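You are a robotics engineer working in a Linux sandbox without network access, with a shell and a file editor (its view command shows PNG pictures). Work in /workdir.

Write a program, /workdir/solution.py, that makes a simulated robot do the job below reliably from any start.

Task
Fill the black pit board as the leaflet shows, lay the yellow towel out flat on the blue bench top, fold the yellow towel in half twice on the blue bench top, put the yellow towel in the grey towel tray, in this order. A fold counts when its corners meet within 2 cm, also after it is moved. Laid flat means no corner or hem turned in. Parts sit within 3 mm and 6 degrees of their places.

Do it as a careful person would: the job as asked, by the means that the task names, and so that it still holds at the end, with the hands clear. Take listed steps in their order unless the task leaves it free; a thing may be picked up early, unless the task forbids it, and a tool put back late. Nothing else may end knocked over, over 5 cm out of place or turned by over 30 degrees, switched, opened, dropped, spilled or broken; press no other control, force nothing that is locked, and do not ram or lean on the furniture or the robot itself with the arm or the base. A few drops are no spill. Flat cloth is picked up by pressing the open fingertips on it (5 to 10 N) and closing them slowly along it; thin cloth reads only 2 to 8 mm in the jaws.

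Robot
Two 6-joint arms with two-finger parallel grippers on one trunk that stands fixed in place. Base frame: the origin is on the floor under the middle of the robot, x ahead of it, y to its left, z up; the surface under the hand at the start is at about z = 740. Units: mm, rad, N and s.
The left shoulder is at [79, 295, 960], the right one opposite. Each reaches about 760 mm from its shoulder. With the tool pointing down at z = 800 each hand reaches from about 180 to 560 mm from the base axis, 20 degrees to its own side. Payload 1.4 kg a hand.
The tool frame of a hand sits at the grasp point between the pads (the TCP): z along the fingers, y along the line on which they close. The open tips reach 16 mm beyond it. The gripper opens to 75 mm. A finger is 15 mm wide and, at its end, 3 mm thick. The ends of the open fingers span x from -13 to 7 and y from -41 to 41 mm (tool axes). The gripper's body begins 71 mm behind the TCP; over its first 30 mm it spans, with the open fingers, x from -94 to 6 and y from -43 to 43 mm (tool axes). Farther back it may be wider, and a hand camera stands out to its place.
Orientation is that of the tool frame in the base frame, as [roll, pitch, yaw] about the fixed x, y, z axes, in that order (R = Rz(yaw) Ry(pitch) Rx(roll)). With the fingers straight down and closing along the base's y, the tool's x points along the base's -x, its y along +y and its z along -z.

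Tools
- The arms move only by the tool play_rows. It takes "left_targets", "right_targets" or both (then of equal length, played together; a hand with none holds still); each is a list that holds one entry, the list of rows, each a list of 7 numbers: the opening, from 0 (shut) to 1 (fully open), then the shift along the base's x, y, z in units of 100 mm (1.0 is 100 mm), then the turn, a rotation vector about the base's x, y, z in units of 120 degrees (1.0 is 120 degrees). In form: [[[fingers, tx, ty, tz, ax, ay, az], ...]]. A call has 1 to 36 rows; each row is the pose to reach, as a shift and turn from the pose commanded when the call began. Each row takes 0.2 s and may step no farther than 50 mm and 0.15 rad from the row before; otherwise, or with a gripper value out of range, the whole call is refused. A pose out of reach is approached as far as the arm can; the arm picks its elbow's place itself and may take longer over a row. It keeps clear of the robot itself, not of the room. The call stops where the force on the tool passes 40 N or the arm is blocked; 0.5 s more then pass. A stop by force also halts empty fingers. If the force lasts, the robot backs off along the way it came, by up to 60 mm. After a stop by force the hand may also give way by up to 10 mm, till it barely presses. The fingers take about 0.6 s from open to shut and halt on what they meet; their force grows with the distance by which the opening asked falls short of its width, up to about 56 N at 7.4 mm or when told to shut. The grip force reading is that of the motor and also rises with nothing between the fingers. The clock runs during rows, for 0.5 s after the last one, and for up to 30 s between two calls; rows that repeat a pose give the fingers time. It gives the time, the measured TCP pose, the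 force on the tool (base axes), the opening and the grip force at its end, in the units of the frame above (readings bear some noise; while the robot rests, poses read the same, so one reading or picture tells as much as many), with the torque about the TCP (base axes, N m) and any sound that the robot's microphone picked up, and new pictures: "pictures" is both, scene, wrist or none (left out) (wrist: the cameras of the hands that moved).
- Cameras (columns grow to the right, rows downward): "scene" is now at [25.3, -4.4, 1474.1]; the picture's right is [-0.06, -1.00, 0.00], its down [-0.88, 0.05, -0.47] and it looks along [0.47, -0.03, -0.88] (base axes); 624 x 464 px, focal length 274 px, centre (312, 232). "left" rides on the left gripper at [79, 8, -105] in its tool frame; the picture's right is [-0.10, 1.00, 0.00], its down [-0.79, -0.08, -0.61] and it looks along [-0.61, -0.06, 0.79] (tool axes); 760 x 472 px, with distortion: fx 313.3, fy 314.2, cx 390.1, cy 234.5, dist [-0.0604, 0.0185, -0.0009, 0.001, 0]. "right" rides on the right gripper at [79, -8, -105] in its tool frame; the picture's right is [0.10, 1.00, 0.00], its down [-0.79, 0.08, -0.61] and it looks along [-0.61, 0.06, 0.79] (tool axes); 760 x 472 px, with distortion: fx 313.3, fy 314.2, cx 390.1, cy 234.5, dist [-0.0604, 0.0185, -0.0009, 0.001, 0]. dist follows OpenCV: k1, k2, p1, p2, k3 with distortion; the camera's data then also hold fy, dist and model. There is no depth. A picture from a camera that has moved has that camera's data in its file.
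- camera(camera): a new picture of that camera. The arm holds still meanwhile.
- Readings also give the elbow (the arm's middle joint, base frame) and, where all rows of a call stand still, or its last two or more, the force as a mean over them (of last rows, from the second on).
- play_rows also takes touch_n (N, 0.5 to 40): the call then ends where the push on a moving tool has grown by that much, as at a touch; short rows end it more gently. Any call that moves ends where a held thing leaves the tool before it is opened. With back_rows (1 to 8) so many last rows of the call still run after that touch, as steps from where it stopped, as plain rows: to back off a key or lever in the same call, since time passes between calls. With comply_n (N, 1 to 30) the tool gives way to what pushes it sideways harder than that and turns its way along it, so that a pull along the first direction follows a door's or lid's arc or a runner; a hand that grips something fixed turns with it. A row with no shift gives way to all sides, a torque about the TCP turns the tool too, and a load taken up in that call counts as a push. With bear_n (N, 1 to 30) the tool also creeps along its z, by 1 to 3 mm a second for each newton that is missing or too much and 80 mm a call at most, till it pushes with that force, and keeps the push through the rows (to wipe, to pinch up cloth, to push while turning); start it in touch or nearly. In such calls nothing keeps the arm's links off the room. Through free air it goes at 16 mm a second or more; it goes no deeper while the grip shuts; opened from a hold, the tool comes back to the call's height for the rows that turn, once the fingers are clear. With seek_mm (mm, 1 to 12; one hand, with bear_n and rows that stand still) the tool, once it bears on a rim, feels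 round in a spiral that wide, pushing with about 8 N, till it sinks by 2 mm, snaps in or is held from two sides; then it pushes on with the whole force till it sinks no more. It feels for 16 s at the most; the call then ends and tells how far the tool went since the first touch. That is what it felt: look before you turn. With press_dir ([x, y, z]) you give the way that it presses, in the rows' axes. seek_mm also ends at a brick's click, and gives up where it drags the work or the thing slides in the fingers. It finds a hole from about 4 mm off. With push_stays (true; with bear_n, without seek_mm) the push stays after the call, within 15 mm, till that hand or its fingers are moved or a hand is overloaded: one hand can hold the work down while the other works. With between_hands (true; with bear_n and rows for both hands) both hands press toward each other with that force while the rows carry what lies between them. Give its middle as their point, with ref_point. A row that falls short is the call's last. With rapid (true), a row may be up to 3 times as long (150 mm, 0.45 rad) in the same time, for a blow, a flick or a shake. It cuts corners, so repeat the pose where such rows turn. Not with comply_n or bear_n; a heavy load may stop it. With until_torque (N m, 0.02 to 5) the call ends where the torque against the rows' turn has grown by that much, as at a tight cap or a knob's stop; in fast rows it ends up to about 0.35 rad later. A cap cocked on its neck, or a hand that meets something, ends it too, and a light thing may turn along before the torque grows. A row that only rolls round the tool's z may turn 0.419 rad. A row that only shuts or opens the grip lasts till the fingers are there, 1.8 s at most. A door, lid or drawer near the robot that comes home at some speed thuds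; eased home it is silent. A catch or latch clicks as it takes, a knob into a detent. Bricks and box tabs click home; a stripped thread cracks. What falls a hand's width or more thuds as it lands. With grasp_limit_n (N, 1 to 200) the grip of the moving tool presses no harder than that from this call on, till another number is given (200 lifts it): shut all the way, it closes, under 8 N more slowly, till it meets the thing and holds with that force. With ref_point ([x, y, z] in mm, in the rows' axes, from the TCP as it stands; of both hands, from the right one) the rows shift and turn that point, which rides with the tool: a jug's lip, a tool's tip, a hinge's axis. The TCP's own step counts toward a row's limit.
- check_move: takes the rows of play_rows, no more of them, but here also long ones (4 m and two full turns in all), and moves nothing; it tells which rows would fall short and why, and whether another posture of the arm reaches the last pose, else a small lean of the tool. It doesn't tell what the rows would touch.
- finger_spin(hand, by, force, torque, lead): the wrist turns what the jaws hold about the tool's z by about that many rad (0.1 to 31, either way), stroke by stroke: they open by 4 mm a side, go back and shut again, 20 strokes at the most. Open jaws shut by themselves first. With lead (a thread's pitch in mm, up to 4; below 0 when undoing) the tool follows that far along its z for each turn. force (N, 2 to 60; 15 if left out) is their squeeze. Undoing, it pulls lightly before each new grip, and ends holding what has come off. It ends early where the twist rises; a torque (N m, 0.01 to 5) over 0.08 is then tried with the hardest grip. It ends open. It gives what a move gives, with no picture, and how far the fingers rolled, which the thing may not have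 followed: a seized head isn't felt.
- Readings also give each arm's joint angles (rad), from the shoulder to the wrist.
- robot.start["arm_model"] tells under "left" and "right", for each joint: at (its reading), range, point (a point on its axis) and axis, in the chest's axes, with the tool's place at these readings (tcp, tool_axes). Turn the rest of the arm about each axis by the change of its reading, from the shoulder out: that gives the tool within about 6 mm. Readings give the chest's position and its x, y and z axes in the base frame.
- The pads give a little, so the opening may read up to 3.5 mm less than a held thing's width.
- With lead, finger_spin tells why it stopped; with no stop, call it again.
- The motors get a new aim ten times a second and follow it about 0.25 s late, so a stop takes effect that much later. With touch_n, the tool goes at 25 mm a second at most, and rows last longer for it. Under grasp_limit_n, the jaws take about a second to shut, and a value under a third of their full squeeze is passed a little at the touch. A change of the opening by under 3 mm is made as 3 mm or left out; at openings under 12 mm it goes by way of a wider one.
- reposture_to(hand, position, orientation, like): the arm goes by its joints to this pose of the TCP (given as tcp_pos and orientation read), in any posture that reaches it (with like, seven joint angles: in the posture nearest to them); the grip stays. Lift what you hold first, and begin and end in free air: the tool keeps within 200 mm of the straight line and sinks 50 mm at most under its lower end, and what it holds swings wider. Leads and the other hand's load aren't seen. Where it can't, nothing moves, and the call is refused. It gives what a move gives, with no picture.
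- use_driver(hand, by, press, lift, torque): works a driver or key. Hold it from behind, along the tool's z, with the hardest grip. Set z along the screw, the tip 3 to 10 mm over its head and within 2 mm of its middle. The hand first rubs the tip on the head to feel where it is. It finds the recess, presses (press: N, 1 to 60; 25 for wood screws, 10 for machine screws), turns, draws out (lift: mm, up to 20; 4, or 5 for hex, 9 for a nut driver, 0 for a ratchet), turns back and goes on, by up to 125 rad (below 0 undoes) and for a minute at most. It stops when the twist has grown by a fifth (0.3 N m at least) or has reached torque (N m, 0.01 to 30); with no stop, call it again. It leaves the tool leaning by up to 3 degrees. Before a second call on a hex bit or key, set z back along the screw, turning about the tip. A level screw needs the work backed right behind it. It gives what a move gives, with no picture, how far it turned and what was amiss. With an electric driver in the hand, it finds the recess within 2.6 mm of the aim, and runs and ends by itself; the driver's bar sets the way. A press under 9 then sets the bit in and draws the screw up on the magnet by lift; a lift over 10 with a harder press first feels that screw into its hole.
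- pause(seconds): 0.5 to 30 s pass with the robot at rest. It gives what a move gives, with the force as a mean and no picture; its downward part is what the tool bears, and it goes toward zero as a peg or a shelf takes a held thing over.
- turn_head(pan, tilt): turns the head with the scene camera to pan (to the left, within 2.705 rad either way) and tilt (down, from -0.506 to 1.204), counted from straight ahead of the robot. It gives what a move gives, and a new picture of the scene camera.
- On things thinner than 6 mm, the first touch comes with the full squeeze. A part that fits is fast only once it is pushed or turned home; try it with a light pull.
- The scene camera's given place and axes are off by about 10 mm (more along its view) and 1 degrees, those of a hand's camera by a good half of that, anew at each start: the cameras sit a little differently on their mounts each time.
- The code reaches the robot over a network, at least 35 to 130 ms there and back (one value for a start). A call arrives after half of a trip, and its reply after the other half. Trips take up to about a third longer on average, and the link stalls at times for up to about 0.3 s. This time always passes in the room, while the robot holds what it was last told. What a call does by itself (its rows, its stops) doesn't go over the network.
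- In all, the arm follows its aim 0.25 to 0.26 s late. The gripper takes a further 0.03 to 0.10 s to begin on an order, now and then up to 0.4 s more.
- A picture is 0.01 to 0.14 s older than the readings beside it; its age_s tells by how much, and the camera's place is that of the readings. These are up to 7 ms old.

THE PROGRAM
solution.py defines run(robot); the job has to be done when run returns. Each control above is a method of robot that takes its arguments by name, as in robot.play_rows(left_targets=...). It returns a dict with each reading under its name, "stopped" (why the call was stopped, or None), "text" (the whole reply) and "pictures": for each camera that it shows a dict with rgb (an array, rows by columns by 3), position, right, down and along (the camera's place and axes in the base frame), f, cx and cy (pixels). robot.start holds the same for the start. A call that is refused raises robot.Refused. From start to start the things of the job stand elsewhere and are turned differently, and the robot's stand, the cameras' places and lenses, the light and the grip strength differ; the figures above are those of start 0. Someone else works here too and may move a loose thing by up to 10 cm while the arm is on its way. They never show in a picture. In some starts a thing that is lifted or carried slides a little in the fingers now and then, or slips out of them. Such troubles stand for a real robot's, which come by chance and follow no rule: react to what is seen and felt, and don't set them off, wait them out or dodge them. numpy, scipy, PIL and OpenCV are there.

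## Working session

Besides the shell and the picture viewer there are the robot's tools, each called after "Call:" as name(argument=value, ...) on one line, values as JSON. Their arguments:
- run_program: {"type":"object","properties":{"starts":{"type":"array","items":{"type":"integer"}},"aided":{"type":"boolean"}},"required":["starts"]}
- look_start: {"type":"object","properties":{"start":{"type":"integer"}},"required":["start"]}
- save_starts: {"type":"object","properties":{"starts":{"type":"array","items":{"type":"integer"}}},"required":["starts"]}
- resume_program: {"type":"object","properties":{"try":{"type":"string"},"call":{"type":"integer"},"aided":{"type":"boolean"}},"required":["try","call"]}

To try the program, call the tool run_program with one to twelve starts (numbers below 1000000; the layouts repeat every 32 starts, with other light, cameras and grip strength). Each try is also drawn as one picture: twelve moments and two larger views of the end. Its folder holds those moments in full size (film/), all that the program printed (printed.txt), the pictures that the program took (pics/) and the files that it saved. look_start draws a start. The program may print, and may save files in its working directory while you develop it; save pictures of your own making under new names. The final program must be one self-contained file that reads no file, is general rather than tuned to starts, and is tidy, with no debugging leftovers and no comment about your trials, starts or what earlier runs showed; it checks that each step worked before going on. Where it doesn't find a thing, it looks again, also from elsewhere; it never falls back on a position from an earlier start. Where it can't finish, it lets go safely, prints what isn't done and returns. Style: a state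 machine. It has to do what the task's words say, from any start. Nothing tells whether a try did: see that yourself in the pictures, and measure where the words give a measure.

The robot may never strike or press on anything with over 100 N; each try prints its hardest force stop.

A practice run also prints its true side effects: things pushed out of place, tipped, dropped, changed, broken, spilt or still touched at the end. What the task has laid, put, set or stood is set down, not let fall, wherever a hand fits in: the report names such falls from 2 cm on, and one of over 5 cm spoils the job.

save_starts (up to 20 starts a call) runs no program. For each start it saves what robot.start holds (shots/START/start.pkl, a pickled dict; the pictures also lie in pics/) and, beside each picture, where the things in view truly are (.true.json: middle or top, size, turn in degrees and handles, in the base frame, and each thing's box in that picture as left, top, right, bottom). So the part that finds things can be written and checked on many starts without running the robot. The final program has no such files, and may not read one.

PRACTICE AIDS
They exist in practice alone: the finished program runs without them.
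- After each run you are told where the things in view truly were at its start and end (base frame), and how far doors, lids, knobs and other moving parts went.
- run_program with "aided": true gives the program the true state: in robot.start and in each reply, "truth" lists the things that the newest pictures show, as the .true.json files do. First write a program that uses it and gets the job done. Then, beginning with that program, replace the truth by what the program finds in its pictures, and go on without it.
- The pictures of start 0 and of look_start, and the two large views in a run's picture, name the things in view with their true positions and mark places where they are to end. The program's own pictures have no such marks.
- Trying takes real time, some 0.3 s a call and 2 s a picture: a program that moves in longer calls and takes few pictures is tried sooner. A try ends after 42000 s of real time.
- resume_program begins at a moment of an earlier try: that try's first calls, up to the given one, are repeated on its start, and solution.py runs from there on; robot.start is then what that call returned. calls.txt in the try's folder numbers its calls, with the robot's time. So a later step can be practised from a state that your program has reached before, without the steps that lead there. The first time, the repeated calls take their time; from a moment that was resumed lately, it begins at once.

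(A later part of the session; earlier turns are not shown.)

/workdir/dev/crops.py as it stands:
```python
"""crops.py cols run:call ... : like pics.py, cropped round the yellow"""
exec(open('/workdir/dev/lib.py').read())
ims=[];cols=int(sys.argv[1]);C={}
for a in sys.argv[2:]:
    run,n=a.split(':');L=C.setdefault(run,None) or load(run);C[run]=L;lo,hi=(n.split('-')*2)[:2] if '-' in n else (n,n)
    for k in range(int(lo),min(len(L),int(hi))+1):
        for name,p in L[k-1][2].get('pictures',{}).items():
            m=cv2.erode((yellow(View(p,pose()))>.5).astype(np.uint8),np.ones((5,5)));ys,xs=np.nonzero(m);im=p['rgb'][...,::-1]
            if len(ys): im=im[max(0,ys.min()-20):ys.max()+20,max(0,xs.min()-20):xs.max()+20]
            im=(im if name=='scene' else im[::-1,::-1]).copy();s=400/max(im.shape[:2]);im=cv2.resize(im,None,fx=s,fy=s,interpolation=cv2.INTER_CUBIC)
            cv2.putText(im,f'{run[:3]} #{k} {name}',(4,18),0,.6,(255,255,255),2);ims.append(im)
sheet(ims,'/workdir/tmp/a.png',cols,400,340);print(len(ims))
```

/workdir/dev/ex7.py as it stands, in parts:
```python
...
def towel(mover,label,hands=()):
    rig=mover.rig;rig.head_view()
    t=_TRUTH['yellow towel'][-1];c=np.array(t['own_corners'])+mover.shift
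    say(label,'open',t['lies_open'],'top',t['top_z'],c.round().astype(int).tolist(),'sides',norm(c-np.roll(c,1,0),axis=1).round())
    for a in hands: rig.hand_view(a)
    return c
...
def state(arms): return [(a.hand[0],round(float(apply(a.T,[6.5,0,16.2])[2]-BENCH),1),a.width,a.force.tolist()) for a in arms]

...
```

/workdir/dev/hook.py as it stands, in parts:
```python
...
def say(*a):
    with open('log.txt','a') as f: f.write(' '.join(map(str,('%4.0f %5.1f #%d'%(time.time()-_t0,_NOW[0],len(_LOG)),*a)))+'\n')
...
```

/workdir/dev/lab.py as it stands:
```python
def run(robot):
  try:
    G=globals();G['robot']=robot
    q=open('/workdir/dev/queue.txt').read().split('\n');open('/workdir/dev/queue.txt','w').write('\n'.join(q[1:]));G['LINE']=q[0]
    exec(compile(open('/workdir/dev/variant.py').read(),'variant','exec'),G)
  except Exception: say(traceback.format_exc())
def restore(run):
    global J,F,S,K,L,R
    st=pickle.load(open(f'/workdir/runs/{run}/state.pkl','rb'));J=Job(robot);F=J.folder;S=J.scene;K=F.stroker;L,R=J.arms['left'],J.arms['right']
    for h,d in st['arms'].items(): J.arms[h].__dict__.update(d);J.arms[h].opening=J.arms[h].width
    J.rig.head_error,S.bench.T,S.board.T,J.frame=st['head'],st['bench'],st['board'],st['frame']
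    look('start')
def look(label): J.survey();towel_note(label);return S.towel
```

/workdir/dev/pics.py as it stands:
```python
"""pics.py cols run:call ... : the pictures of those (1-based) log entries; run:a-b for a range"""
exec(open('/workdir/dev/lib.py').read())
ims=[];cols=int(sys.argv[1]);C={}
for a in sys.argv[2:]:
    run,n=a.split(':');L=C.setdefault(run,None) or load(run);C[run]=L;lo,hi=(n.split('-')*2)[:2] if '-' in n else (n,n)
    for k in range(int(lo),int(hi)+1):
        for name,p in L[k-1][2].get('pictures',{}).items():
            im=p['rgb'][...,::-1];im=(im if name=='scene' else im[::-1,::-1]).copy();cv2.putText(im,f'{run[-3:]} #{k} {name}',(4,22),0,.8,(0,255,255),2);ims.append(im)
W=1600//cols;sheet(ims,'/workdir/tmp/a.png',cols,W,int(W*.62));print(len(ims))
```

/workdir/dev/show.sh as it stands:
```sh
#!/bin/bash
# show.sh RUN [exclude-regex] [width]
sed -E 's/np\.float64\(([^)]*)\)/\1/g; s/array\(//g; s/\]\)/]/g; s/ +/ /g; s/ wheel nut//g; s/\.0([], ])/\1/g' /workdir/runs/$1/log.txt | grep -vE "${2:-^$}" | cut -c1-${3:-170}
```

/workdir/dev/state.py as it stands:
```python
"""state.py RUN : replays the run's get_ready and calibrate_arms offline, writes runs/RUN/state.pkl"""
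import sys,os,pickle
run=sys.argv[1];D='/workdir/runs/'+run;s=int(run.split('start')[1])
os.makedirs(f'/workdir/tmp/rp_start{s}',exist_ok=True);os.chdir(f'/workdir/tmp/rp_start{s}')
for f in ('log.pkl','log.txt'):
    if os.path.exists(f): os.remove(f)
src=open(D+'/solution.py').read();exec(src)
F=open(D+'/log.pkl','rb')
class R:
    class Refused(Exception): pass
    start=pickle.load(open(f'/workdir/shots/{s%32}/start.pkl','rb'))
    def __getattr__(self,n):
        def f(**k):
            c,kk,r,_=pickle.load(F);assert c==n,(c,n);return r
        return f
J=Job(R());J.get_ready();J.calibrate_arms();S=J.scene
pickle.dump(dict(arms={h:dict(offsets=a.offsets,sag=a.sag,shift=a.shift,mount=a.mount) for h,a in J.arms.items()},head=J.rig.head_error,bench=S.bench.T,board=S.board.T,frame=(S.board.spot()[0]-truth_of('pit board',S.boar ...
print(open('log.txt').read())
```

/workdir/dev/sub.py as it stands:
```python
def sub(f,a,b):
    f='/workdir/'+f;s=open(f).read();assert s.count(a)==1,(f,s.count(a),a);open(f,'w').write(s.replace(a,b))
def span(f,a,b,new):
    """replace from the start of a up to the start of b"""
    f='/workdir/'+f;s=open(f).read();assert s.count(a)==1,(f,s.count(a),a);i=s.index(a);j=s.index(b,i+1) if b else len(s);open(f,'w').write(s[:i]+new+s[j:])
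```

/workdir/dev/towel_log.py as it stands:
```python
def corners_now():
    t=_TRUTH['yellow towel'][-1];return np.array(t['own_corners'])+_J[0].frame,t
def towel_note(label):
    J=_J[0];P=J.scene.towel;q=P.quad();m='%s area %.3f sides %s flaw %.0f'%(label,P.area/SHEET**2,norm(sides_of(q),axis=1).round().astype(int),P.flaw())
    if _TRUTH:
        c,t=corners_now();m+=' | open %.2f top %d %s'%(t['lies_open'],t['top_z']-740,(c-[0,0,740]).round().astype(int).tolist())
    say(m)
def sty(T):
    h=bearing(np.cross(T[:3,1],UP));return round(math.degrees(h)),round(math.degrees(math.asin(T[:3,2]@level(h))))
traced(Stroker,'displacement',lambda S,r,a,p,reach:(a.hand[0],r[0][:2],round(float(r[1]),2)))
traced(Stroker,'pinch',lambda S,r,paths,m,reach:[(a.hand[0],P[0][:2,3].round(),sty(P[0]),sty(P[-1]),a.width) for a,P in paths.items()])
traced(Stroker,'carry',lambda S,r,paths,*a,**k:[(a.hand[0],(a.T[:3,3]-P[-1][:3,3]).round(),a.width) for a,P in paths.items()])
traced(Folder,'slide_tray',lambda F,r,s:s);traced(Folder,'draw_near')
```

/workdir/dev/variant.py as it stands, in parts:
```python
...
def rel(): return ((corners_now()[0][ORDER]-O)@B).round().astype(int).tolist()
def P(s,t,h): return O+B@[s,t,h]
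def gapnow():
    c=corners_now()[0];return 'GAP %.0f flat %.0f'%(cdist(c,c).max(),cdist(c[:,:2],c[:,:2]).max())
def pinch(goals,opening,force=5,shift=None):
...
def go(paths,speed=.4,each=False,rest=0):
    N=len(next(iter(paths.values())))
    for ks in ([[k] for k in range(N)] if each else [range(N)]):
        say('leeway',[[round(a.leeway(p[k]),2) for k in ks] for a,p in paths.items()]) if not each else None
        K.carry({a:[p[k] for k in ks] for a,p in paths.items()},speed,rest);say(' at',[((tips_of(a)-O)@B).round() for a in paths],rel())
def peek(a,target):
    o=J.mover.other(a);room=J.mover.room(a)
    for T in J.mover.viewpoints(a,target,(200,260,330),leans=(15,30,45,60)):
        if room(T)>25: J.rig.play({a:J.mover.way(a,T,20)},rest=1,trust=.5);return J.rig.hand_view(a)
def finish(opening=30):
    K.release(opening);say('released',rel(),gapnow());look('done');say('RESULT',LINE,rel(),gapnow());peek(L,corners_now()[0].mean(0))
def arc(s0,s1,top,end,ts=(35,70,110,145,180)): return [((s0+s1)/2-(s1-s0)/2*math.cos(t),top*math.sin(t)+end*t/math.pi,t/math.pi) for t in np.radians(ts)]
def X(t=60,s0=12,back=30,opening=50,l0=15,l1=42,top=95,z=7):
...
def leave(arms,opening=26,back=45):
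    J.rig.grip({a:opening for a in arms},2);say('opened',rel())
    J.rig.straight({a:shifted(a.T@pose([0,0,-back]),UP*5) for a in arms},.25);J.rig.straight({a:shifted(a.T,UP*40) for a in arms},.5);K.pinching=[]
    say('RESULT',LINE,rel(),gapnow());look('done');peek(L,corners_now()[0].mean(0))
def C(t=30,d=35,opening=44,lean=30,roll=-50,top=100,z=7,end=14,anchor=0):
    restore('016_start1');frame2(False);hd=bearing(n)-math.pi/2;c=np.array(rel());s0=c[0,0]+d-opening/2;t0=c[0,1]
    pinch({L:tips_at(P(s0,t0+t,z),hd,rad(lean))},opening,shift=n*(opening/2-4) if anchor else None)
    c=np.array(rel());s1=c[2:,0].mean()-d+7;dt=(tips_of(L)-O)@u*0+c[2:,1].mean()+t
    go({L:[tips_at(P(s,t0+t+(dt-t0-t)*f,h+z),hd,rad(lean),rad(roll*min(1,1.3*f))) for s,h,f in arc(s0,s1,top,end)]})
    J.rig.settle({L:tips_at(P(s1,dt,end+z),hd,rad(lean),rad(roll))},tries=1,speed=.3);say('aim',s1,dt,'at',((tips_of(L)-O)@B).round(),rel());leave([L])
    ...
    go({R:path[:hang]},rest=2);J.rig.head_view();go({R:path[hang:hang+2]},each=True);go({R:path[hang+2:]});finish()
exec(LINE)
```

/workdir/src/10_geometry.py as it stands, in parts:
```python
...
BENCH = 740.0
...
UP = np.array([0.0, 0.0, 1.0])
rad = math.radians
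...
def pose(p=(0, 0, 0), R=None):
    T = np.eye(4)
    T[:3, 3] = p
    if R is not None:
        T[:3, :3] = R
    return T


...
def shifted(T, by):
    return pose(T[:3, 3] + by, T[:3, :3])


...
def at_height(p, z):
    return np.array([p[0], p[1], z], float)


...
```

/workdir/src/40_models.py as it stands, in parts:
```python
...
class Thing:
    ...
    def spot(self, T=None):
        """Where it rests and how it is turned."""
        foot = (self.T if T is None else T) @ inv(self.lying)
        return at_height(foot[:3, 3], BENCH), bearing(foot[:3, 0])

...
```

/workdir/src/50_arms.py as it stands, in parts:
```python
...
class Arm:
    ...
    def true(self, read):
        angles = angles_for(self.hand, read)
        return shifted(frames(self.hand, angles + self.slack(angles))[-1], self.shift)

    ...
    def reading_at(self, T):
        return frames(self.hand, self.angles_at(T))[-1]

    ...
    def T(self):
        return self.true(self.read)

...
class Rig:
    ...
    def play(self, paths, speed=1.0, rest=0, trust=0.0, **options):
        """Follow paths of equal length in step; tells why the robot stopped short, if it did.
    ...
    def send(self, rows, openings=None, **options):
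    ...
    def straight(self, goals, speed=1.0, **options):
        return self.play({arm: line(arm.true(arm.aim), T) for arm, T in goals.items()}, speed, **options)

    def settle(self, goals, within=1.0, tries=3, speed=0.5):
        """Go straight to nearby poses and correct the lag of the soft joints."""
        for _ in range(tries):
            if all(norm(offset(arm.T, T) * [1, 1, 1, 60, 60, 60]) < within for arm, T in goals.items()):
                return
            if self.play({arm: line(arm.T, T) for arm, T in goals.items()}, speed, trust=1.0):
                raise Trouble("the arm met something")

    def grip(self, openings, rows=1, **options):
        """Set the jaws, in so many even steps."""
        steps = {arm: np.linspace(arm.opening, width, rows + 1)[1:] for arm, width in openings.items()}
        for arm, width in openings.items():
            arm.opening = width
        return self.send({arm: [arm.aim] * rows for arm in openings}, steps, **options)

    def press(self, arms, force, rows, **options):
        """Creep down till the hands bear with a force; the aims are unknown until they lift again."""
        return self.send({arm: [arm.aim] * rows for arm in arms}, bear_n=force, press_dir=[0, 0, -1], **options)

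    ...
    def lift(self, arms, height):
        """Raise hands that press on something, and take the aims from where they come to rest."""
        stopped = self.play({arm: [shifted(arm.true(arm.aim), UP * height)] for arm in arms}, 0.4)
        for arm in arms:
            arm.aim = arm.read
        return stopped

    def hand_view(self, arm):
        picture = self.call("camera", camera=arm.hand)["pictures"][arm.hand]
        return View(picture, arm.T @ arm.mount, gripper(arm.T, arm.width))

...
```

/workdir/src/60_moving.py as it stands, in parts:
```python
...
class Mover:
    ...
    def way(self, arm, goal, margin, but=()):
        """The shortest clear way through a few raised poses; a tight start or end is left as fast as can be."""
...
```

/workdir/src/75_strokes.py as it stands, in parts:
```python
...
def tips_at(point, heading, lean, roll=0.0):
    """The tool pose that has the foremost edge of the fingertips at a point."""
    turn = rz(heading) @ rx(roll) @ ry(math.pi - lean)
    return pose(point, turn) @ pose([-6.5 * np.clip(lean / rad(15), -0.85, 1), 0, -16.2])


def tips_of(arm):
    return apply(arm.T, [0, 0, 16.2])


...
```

```bash
cd /workdir; for r in $(ls runs | tail -2); do echo $r; dev/show.sh $r 'start|carry|leeway|frame' 230; done; python dev/crops.py 4 $(ls runs | tail -2 | sed 's/$/:3-40/')
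```

```text
025_start1
 56 261.1 #6 pressed [[10., 79., 11.]]
 142 267.7 #7 shut [([ 7., 76., 9.], 8.6)] [[0, 26, 11], [-2, 29, 3], [287, 11, 3], [292, 7, 12]]
 156 268.7 #8 lifted [([14., 81., 18.], 8.6)] [[3, 35, 10], [0, 37, 3], [287, 11, 3], [292, 6, 12]]
 221 273.3 #9 at [[244., 76., 37.]] [[229, 29, 32], [210, 42, 25], [287, 11, 3], [292, 7, 11]]
 371 283.9 #10 opened [[236, 16, 35], [213, 37, 28], [287, 11, 3], [292, 7, 11]]
 395 286.7 #12 RESULT X(t=78,s0=18,back=48,opening=50,l0=22) [[246, 14, 32], [222, 30, 28], [287, 12, 3], [293, 7, 11]] GAP 77 flat 75
 409 290.3 #14 done area 0.209 sides [151 125 143 126] flaw 8 | open 0.22 top 63 [[469, 191, 11], [464, 184, 3], [447, 119, 28], [462, 143, 32]]
026_start1
 50 261.2 #6 pressed [[12., 75., 9.]]
 88 263.8 #7 shut [([12., 74., 8.], 7.1)] [[-11, 16, 6], [-11, 23, 3], [279, 11, 3], [285, 7, 13]]
 104 264.8 #8 lifted [([17., 77., 22.], 7.1)] [[-7, 21, 19], [-7, 30, 12], [279, 11, 3], [285, 7, 13]]
 163 269.8 #9 at [[257., 74., 30.]] [[250, 9, 41], [241, 21, 47], [279, 10, 3], [285, 7, 13]]
 173 270.6 #10 aim 259 81 at [260. 74. 24.] [[255, 10, 41], [245, 22, 47], [279, 10, 3], [286, 7, 11]]
 267 281.1 #11 opened [[289, 7, 27], [254, 15, 48], [279, 10, 3], [286, 7, 13]]
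 286 283.9 #13 RESULT C(t=72,d=30,opening=40,lean=20) [[292, 8, 15], [276, 14, 22], [279, 10, 3], [286, 7, 9]] GAP 20 flat 17
 298 287.4 #15 done area 0.265 sides [156 163 144 150] flaw 9 | open 0.27 top 48 [[469, 184, 9], [466, 177, 3], [462, 174, 22], [468, 190, 15]]
4
```

View /workdir/tmp/a.png

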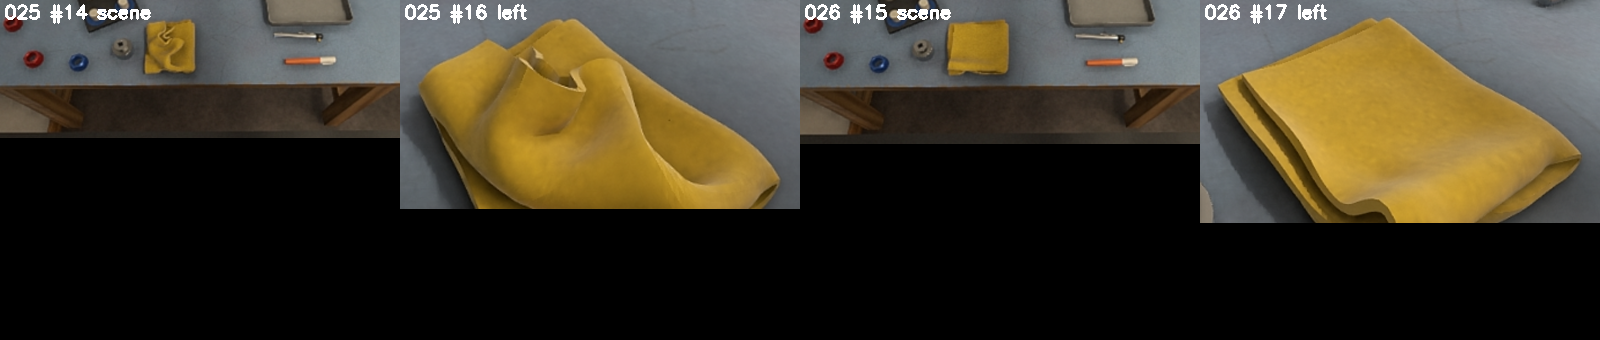

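```bash
cd /workdir; for r in runs/011_*; do echo $r; grep -iE "fold|miss|gap" $r/log.txt | sed -E 's/np\.float64\(([^)]*)\)/\1/g; s/ +/ /g' | cut -c1-220 | head -5; done
```

```text
runs/011_start1
 release(mover,[L,R],22);mover.park();c=towel(mover,'once');say('MISS1 along',(c[1]-c[0])@-n,(c[2]-c[3])@-n,'across',(c[1]-c[0])@u,(c[2]-c[3])@u)
runs/011_start129
 931 170.9 #84 MISS1 along 70.6770032411259 55.10794702787933 across 2.182020360555744 6.936438161797908
1212 204.6 #100 MISS2 94.2443632266673 [[-35.0, 20.0], [-33.0, 5.0], [49.0, -21.0], [19.0, -4.0]]
1583 239.4 #117 MISS3 74.06078584514209 [[-28.0, 9.0], [-20.0, -6.0], [46.0, 4.0], [3.0, -8.0]]
runs/011_start161
 720 125.1 #70 MISS1 along 70.39882596813945 61.86454636579101 across 2.829364293903452 9.475120207939067
1002 152.4 #86 MISS2 105.3612832116238 [[-33.0, -2.0], [-26.0, -18.0], [71.0, 21.0], [-12.0, -0.0]]
1304 191.0 #103 MISS3 249.56161563830284 [[-61.0, -90.0], [-50.0, -114.0], [53.0, 91.0], [58.0, 114.0]]
runs/011_start193
 913 158.7 #82 MISS1 along 90.93790316737447 98.94305482123004 across -36.15657295045018 -33.17034673685324
1181 188.5 #98 MISS2 77.12976079309465 [[-4.0, 13.0], [-38.0, -13.0], [38.0, -32.0], [4.0, 32.0]]
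1400 218.8 #115 MISS3 64.53681120105021 [[1.0, 11.0], [-31.0, -13.0], [17.0, -26.0], [14.0, 29.0]]
runs/011_start225
 719 123.2 #70 MISS1 along 50.24174589180889 56.98957698472384 across 13.40772052747613 18.55230754117219
1051 159.6 #86 MISS2 171.09354166653983 [[-57.0, 31.0], [-17.0, -31.0], [91.0, -42.0], [-17.0, 42.0]]
1286 190.4 #103 MISS3 108.93117092916977 [[-18.0, 36.0], [-23.0, -22.0], [39.0, -52.0], [3.0, 38.0]]
runs/011_start33
 752 130.6 #72 MISS1 along 10.909702774002561 12.304597109082682 across -1.7257999255188372 4.194864715715403
1015 159.0 #88 MISS2 46.09772228646444 [[-12.0, 10.0], [-12.0, -3.0], [28.0, -12.0], [-4.0, 6.0]]
1344 199.8 #105 MISS3 162.5945878558078 [[-40.0, -1.0], [-46.0, -11.0], [115.0, 12.0], [-29.0, 0.0]]
runs/011_start65
runs/011_start97
 791 135.3 #68 MISS1 along 9.063081052338383 17.955321745537496 across -1.6913195554787936 1.6144413938661213
1067 164.4 #84 MISS2 61.29437168288782 [[-16.0, 9.0], [-16.0, 2.0], [38.0, -18.0], [-7.0, 6.0]]
1295 194.1 #101 MISS3 58.52349955359813 [[-11.0, 10.0], [-15.0, 6.0], [33.0, -24.0], [-7.0, 7.0]]
```

```bash
cd /workdir; python - <<'E'
exec(open('/workdir/dev/sub.py').read())
sub('dev/variant.py',"look('done');peek(L,corners_now()[0].mean(0))\ndef C","look('done')\ndef C")
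sub('dev/variant.py','exec(LINE)','''def STOW(w=56,r0=25,w1=24,r1=45,out=10,lean=20,t=74,H=65,anchor=1):
    sn=np.percentile(((S.towel.rim-O)@B)[abs(((S.towel.rim-O)@B)[:,1]-t)<20,0],10);say('nose',sn);hd=0
    def at(w_,r,inner): return tips_at(inner-w_/2*(n*math.cos(rad(r))+UP*math.sin(rad(r))),hd,rad(lean),rad(r))
    inner=P(sn-out+w*math.cos(rad(r0)),t,1+w*math.sin(rad(r0)));T=at(w,r0,inner);a=R
    a.opening=w;J.rig.play({a:J.mover.way(a,shifted(T,UP*45),18,(S.heap,))},rest=1,trust=.5)
    for h in (20,10): J.rig.settle({a:shifted(T,UP*h)},tries=1)
    J.rig.press([a],5,5);say('pressed',((tips_of(a)-O)@B).round(),((T[:3,3]+16.2*T[:3,2]-O)@B).round(),rel())
    fs=np.linspace(0,1,9)[1:];ws=w+fs*(w1-w);A0=a.true(a.aim)
    rows=[a.reading_at(shifted(at(x,r0+f*(r1-r0),inner if anchor else inner-n*(w-x)/2),A0[:3,3]-T[:3,3])) for f,x in zip(fs,ws)]
    J.rig.send({a:rows},{a:ws},bear_n=5,press_dir=[0,0,-1]);a.opening=w1;say('swept',((tips_of(a)-O)@B).round(),a.width,rel())
    J.rig.grip({a:0},1);say('shut',((tips_of(a)-O)@B).round(),a.width,rel());J.rig.lift([a],35);say('lifted',((tips_of(a)-O)@B).round(),a.width,rel(),gapnow())
    g=S.tray.spot()[0];p0=at_height(tips_of(a),BENCH)
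    keys=[(p0-20*n+UP*H,0,lean),((p0+g+[0,170,0])/2+UP*H,25,25),(g+[-10,150,H+10],15,35),(g+[0,70,H+15],0,35),(g+[0,0,H],0,35),(g+[0,-35,35],0,35),(g+[0,-41,20],0,35)]
    path=[tips_at(p,rad(h),rad(l),rad(r1)) for p,h,l in keys]
    go({a:path[:3]});say(gapnow());go({a:path[3:]});say(gapnow(),a.width)
    J.rig.grip({a:34},2);J.rig.straight({a:shifted(a.T@pose([0,0,-45]),UP*5)},.25);J.rig.straight({a:shifted(a.T,UP*40)},.5)
    say('STOWED',rel(),gapnow());look('tray');peek(R,corners_now()[0].mean(0))
exec(LINE)''')
E
python dev/dry.py 016_start1 135 'C(t=72,d=30,opening=40,lean=20);STOW()' 2>&1 | tail -20
```

```text
OK C(t=72,d=30,opening=40,lean=20);STOW() ['[[np.float64(1.01), np.float64(1.18), np.float64(0.84), np.float64(0.72), np.float64(0.71)]]', '[[np.float64(0.86), np.float64(0.69), np.float64(0.8)]]', '[[np.float64(0.88), np.float64(0.78), np.float64(0.73), np.float64(0.72)]]']
```

```bash
cd /workdir; python dev/dry.py 016_start1 135 'C(t=72,d=26,opening=36,lean=20,roll=-55);STOW()' | cut -c1-80
```

```text
OK C(t=72,d=26,opening=36,lean=20,roll=-55);STOW() ['[[np.float64(1.04), np.floa
```

Call:
resume_program(try="016_start1", call=135, aided=true)

```text
start 1: the program ran to its end; ended at 320 s after 31 calls; force stops 0; side effects: none; picture: runs/027_start1/film.png
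truly, at the start (base frame, mm): black pit board middle [580.0, 337.0, 763.0], turned -154.0 degrees; red wheel nut middle [366.0, 477.0, 750.0], turned 8.0 degrees; red wheel nut middle [472.0, 564.0, 750.0], turned -87.0 degrees; blue wheel nut middle [356.0, 359.0, 750.0], turned 19.0 degrees; blue wheel nut middle [420.0, 636.0, 750.0], turned 39.0 degrees; wheel nut socket middle [389.0, 247.0, 761.0], turned 28.0 degrees; orange paint marker middle [355.0, -227.0, 747.0], turned 2.0 degrees; green valve tool middle [347.0, -69.0, 746.0], turned 160.0 degrees; tyre pressure tester middle [425.0, -207.0, 747.0], turned -9.0 degrees; yellow towel middle [589.0, -4.0, 759.0], its own corners [[558.0, 65.0, 743.0], [474.0, -20.0, 743.0], [722.0, -113.0, 743.0], [623.0, 96.0, 744.0]], 38% lying open; tray top [567.0, -243.0, 744.0], turned -89.0 degrees; grey towel tray middle [567.0, -243.0, 752.0], turned -89.0 degrees
truly, at the end (base frame, mm): black pit board middle [580.0, 337.0, 763.0], turned -154.0 degrees; red wheel nut middle [366.0, 477.0, 750.0], turned 8.0 degrees; red wheel nut middle [472.0, 564.0, 750.0], turned -87.0 degrees; blue wheel nut middle [356.0, 359.0, 750.0], turned 19.0 degrees; blue wheel nut middle [420.0, 636.0, 750.0], turned 39.0 degrees; wheel nut socket middle [387.0, 258.0, 761.0], turned 28.0 degrees; orange paint marker middle [355.0, -227.0, 747.0], turned 2.0 degrees; green valve tool middle [599.0, 299.0, 800.0], turned 87.0 degrees; tyre pressure tester middle [425.0, -207.0, 747.0], turned -9.0 degrees; yellow towel middle [562.0, -205.0, 760.0], its own corners [[622.0, -117.0, 786.0], [617.0, -115.0, 771.0], [669.0, -290.0, 747.0], [605.0, -109.0, 790.0]], 33% lying open; blue bench top top [648.0, 80.0, 740.0],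 turned -90.0 degrees; tray top [567.0, -243.0, 744.0], turned -89.0 degrees; grey towel tray middle [567.0, -243.0, 752.0], turned -89.0 degrees
```

```bash
cd /workdir; for r in $(ls runs | tail -1); do echo $r; dev/show.sh $r 'start|carry|leeway|frame' 230; done; python dev/crops.py 4 $(ls runs | tail -1 | sed 's/$/:3-60/')
```

```text
027_start1
 38 261.1 #6 pressed [[ 9., 74., 10.]]
 63 264.1 #7 shut [([10., 72., 9.], 3.4)] [[-14, 13, 9], [-16, 14, 3], [278, 9, 3], [282, 5, 13]]
 72 265.1 #8 lifted [([15., 77., 20.], 3.4)] [[-12, 21, 14], [-14, 17, 6], [278, 9, 3], [282, 5, 13]]
 118 270.2 #9 at [[259., 71., 32.]] [[245, 8, 37], [118, -29, 3], [278, 9, 3], [282, 5, 11]]
 127 271 #10 aim 261 79 at [259. 71. 35.] [[246, 6, 39], [118, -29, 3], [278, 9, 3], [282, 5, 12]]
 141 272.5 #11 opened [[290, 11, 24], [118, -30, 3], [278, 9, 3], [282, 5, 11]]
 159 275.3 #13 RESULT C(t=72,d=26,opening=36,lean=20,roll=-55);STOW() [[293, 13, 15], [118, -30, 3], [278, 9, 3], [282, 5, 10]] GAP 181 flat 181
 171 278.7 #15 done area 0.325 sides [157 232 146 165] flaw 21 | open 0.33 top 43 [[471, 180, 10], [467, 176, 3], [509, 16, 3], [463, 191, 15]]
 171 278.7 #15 nose 94.03884378055544
 205 288.9 #19 pressed [109. 68. 15.] [108. 68. 15.] [[293, 13, 15], [118, -30, 3], [278, 9, 3], [282, 5, 10]]
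 226 291.1 #20 swept [123. 65. 12.] 22.7 [[293, 13, 15], [116, -28, 3], [278, 9, 3], [282, 5, 10]]
 241 292.1 #21 shut [124. 66. 10.] 4.6 [[293, 15, 15], [116, -27, 3], [278, 9, 3], [282, 5, 11]]
 256 293.1 #22 lifted [124. 68. 39.] 4.4 [[293, 15, 15], [106, -15, 3], [278, 9, 3], [282, 5, 11]] GAP 190 flat 190
 312 297 #23 at [[ 10., -77., 76.]] [[170, -30, 14], [10, -156, 43], [161, -43, 3], [167, -44, 10]]
 312 297 #23 GAP 205 flat 203
 366 300.4 #24 at [[-183., -91., 30.]] [[-8, -125, 48], [-195, -177, 7], [-14, -137, 30], [-15, -142, 44]]
 366 300.4 #24 GAP 198 flat 194 4.4
 463 309.1 #27 STOWED [[-9, -125, 50], [-191, -186, 7], [-15, -137, 31], [-17, -142, 46]] GAP 197 flat 192
 476 312.6 #29 tray area 0.348 sides [160 230 176 165] flaw 27 | open 0.33 top 59 [[623, -117, 46], [618, -115, 31], [670, -290, 7], [606, -109, 50]]
3
```

View /workdir/tmp/a.png

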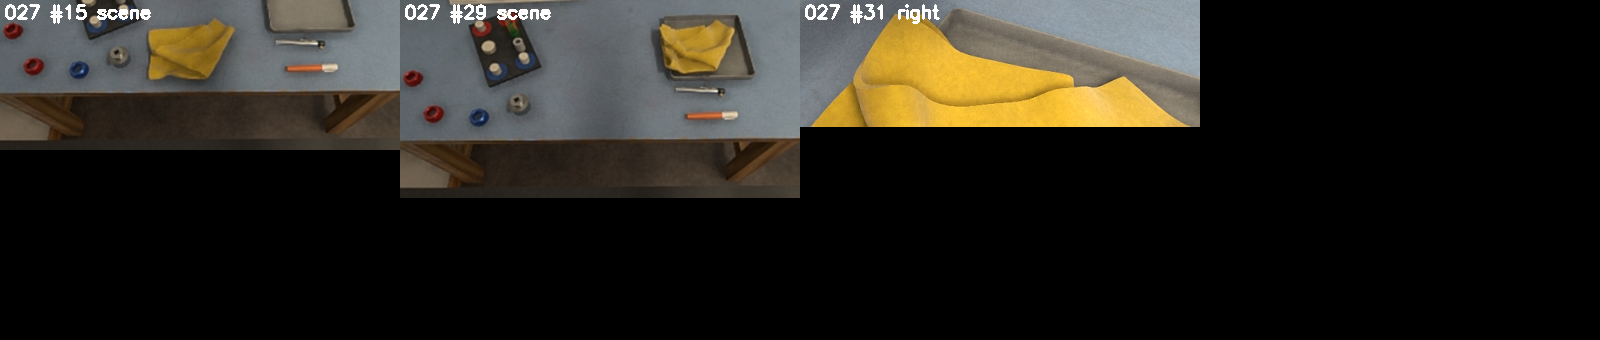

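```bash
cd /workdir; python - <<'E'
exec(open('/workdir/dev/sub.py').read())
sub('dev/variant.py','z=7,end=14,anchor=0):','z=7,end=14,anchor=0,pre=0):')
sub('dev/variant.py','pinch({L:tips_at(P(s0,t0+t,z),hd,rad(lean))},opening,shift=n*(opening/2-4) if anchor else None)','pinch({L:tips_at(P(s0,t0+t,z-opening/2*math.sin(rad(pre))),hd,rad(lean),rad(pre))},opening,shift=n*(opening/2-4) if anchor else None);assert L.width>5.5')
sub('dev/variant.py',"for h in (20,10): J.rig.settle({a:shifted(T,UP*h)},tries=1)","for h in (20,10): J.rig.settle({a:shifted(T,UP*h)},tries=1)\n    J.rig.hand_view(a)")
sub('dev/variant.py',"say('lifted',((tips_of(a)-O)@B).round(),a.width,rel(),gapnow())","say('lifted',((tips_of(a)-O)@B).round(),a.width,rel(),gapnow());J.rig.hand_view(a)")
E
python dev/dry.py 016_start1 135 'C(t=72,d=36,opening=44,lean=25,roll=-55,anchor=1,pre=9);STOW()' | cut -c1-280
```

```text
OK C(t=72,d=36,opening=44,lean=25,roll=-55,anchor=1,pre=9);STOW() ['[[np.float64(1.09), np.float64(1.05), np.float64(0.71), np.float64(0.6), np.float64(0.62)]]', '[[np.float64(0.86), np.float64(0.69), np.float64(0.8)]]', '[[np.float64(0.88), np.float64(0.78), np.float64(0.73), np
```

Call:
resume_program(try="016_start1", call=135, aided=true)

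```text
start 1: the program ran to its end; ended at 319 s after 34 calls; force stops 0; side effects: none; picture: runs/028_start1/film.png
truly, at the start (base frame, mm): black pit board middle [580.0, 337.0, 763.0], turned -154.0 degrees; red wheel nut middle [366.0, 477.0, 750.0], turned 8.0 degrees; red wheel nut middle [472.0, 564.0, 750.0], turned -87.0 degrees; blue wheel nut middle [356.0, 359.0, 750.0], turned 19.0 degrees; blue wheel nut middle [420.0, 636.0, 750.0], turned 39.0 degrees; wheel nut socket middle [389.0, 247.0, 761.0], turned 28.0 degrees; orange paint marker middle [355.0, -227.0, 747.0], turned 2.0 degrees; green valve tool middle [347.0, -69.0, 746.0], turned 160.0 degrees; tyre pressure tester middle [425.0, -207.0, 747.0], turned -9.0 degrees; yellow towel middle [589.0, -4.0, 759.0], its own corners [[558.0, 65.0, 743.0], [474.0, -20.0, 743.0], [722.0, -113.0, 743.0], [623.0, 96.0, 744.0]], 38% lying open; tray top [567.0, -243.0, 744.0], turned -89.0 degrees; grey towel tray middle [567.0, -243.0, 752.0], turned -89.0 degrees
truly, at the end (base frame, mm): black pit board middle [580.0, 337.0, 763.0], turned -154.0 degrees; red wheel nut middle [366.0, 477.0, 750.0], turned 8.0 degrees; red wheel nut middle [472.0, 564.0, 750.0], turned -87.0 degrees; blue wheel nut middle [356.0, 359.0, 750.0], turned 19.0 degrees; blue wheel nut middle [420.0, 636.0, 750.0], turned 39.0 degrees; wheel nut socket middle [393.0, 256.0, 761.0], turned 24.0 degrees; orange paint marker middle [355.0, -227.0, 747.0], turned 2.0 degrees; green valve tool middle [599.0, 299.0, 800.0], turned 87.0 degrees; tyre pressure tester middle [425.0, -207.0, 747.0], turned -9.0 degrees; yellow towel middle [577.0, -228.0, 757.0], its own corners [[668.0,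 -175.0, 753.0], [661.0, -174.0, 747.0], [658.0, -204.0, 765.0], [665.0, -184.0, 759.0]], 27% lying open; blue bench top top [648.0, 80.0, 740.0], turned -90.0 degrees; tray top [567.0, -243.0, 744.0], turned -89.0 degrees; grey towel tray middle [567.0, -243.0, 752.0], turned -89.0 degrees
```

```bash
cd /workdir; for r in $(ls runs | tail -1); do echo $r; dev/show.sh $r 'start|carry|leeway|frame' 230; done; python dev/crops.py 4 $(ls runs | tail -1 | sed 's/$/:3-60/')
```

```text
028_start1
 53 261.5 #6 pressed [[16., 74., 8.]]
 73 263.3 #7 swept [([25., 70., 9.], 9.8)] [[-2, 18, 7], [-4, 23, 4], [283, 11, 3], [291, 8, 13]]
 101 265.6 #8 shut [([26., 68., 8.], 8.6)] [[-2, 16, 8], [-4, 22, 5], [283, 11, 3], [291, 8, 13]]
 114 266.6 #9 lifted [([37., 75., 20.], 8.2)] [[2, 27, 24], [2, 35, 18], [283, 11, 3], [291, 8, 13]]
 178 272.4 #10 at [[258., 76., 32.]] [[287, 16, 36], [239, 22, 49], [283, 11, 3], [290, 8, 12]]
 187 273.2 #11 aim 258 81.5 at [257. 71. 33.] [[285, 11, 38], [237, 16, 50], [283, 10, 3], [290, 7, 12]]
 210 275.3 #12 opened [[291, 10, 22], [257, 12, 47], [283, 10, 3], [290, 7, 13]]
 230 278.1 #14 RESULT C(t=72,d=36,opening=44,lean=25,roll=-55,anchor=1,pre=9);STOW() [[292, 9, 14], [275, 11, 22], [283, 10, 3], [290, 7, 8]] GAP 21 flat 17
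 242 281.5 #16 done area 0.263 sides [153 161 145 150] flaw 10 | open 0.27 top 46 [[469, 188, 8], [466, 181, 3], [465, 173, 22], [467, 190, 14]]
 242 281.5 #16 nose 138.7278546484552
 269 292.5 #21 pressed [154. 68. 15.] [153. 68. 15.] [[292, 9, 14], [275, 11, 22], [283, 10, 3], [290, 7, 8]]
 290 294.7 #22 swept [170. 64. 12.] 22.4 [[299, 11, 14], [281, 12, 21], [289, 12, 3], [297, 8, 8]]
 307 296.1 #23 shut [172. 64. 14.] 8 [[298, 10, 14], [276, 10, 21], [291, 13, 3], [299, 9, 8]]
 318 297.1 #24 lifted [169. 69. 38.] 7.9 [[287, 8, 14], [266, 9, 21], [283, 11, 3], [290, 7, 9]] GAP 27 flat 24
 366 301.2 #26 at [[ 9., -77., 75.]] [[107, -141, 14], [86, -139, 22], [103, -137, 3], [110, -141, 9]]
 366 301.2 #26 GAP 27 flat 24
 405 304.6 #27 at [[-183., -90., 30.]] [[-85, -184, 19], [-106, -176, 25], [-75, -180, 7], [-76, -187, 13]]
 405 304.6 #27 GAP 36 flat 32 7.8
 431 308.6 #30 STOWED [[-85, -184, 19], [-105, -176, 25], [-75, -180, 7], [-76, -187, 13]] GAP 35 flat 31
 441 312 #32 tray area 0.298 sides [167 167 160 156] flaw 12 | open 0.27 top 48 [[669, -175, 13], [662, -174, 7], [659, -204, 25], [666, -184, 19]]
5
```

View /workdir/tmp/a.png

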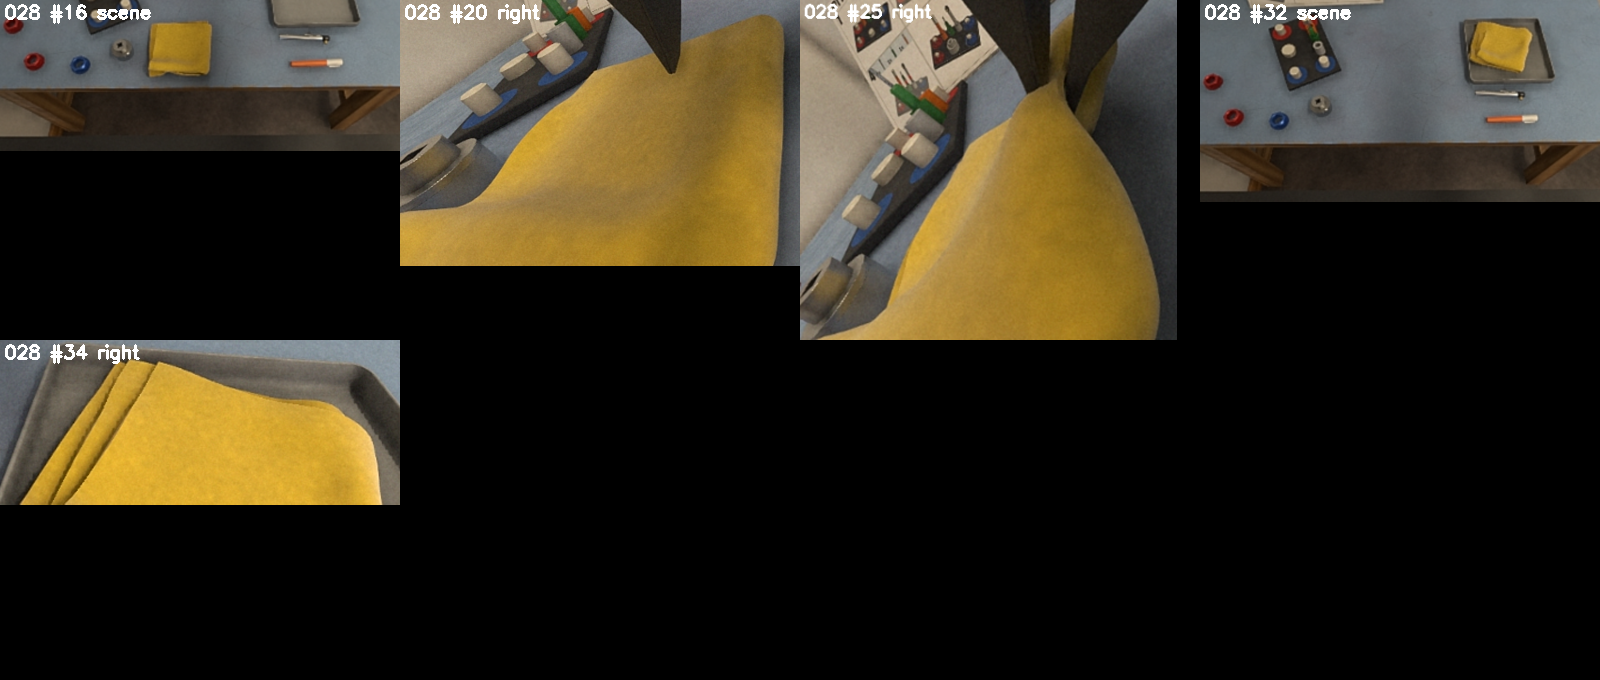

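```bash
cd /workdir; cat runs/028_start1/calls.txt | sed -n '146,153p'; python - <<'E'
exec(open('/workdir/dev/sub.py').read())
sub('dev/variant.py','def STOW(w=56,r0=25,w1=24,r1=45,out=10,lean=20,t=74,H=65,anchor=1):','''def folded():
    global O,n,u,B,ORDER
    restore('016_start1');O=np.array([480.7,-101.8,740]);n=np.array([0.,1,0]);u=np.array([-1.,0,0]);B=np.array([n,u,UP]).T;ORDER=[3,2,1,0]
def shear():
    c=corners_now()[0][ORDER];return 'rel',((c-c[2])@B).round().astype(int)[[3,0,1]].tolist(),gapnow()
def STOW(w=56,r0=17,w1=10,r1=45,out=10,lean=20,t=74,H=65,anchor=1,r2=None,lay=((-130,150),(-60,135),(-10,110),(25,75),(45,42),(52,22))):
    r2=r2 or r1;say(shear())''')
span('dev/variant.py',"    keys=[(p0-20*n","    J.rig.grip({a:34},2)","""    keys=[(p0+25*n+UP*90,0,lean),(p0+35*n+UP*165,0,25),(g+[-20,170,170],0,35)]+[(g+[0,-s,h+4],0,35) for s,h in lay]
    path=[tips_at(p,rad(h),rad(l),rad(r2)) for p,h,l in keys]
    go({a:path[:3]},rest=1);say(shear());go({a:path[3:5]});say(shear());go({a:path[5:]});say(shear(),a.width)
""")
sub('dev/variant.py',"say('STOWED',rel(),gapnow())","say('STOWED',shear())")
sub('dev/variant.py',"    J.rig.hand_view(a)\n","")
sub('dev/variant.py',"rel(),gapnow());J.rig.hand_view(a)","shear())")
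sub('dev/variant.py',"a.width,rel())\n    J.rig.grip({a:0},1);say('shut',((tips_of(a)-O)@B).round(),a.width,rel())","a.width,rel(),shear())\n    J.rig.grip({a:0},1);say('shut',((tips_of(a)-O)@B).round(),a.width,shear())")
E
python dev/dry.py 028_start1 15 'folded();STOW()' | cut -c1-380
```

```text
146 273.2 s play_rows
147 275.3 s play_rows
148 277.1 s play_rows
149 278.1 s play_rows
150 281.5 s play_rows
151 281.6 s camera
152 289.1 s play_rows
153 290.1 s play_rows
OK folded();STOW() ['[[np.float64(1.09), np.float64(1.04), np.float64(1.05)]]', '[[np.float64(0.98), np.float64(0.86)]]', '[[np.float64(0.79), np.float64(0.74), np.float64(0.72), np.float64(0.71)]]']
```

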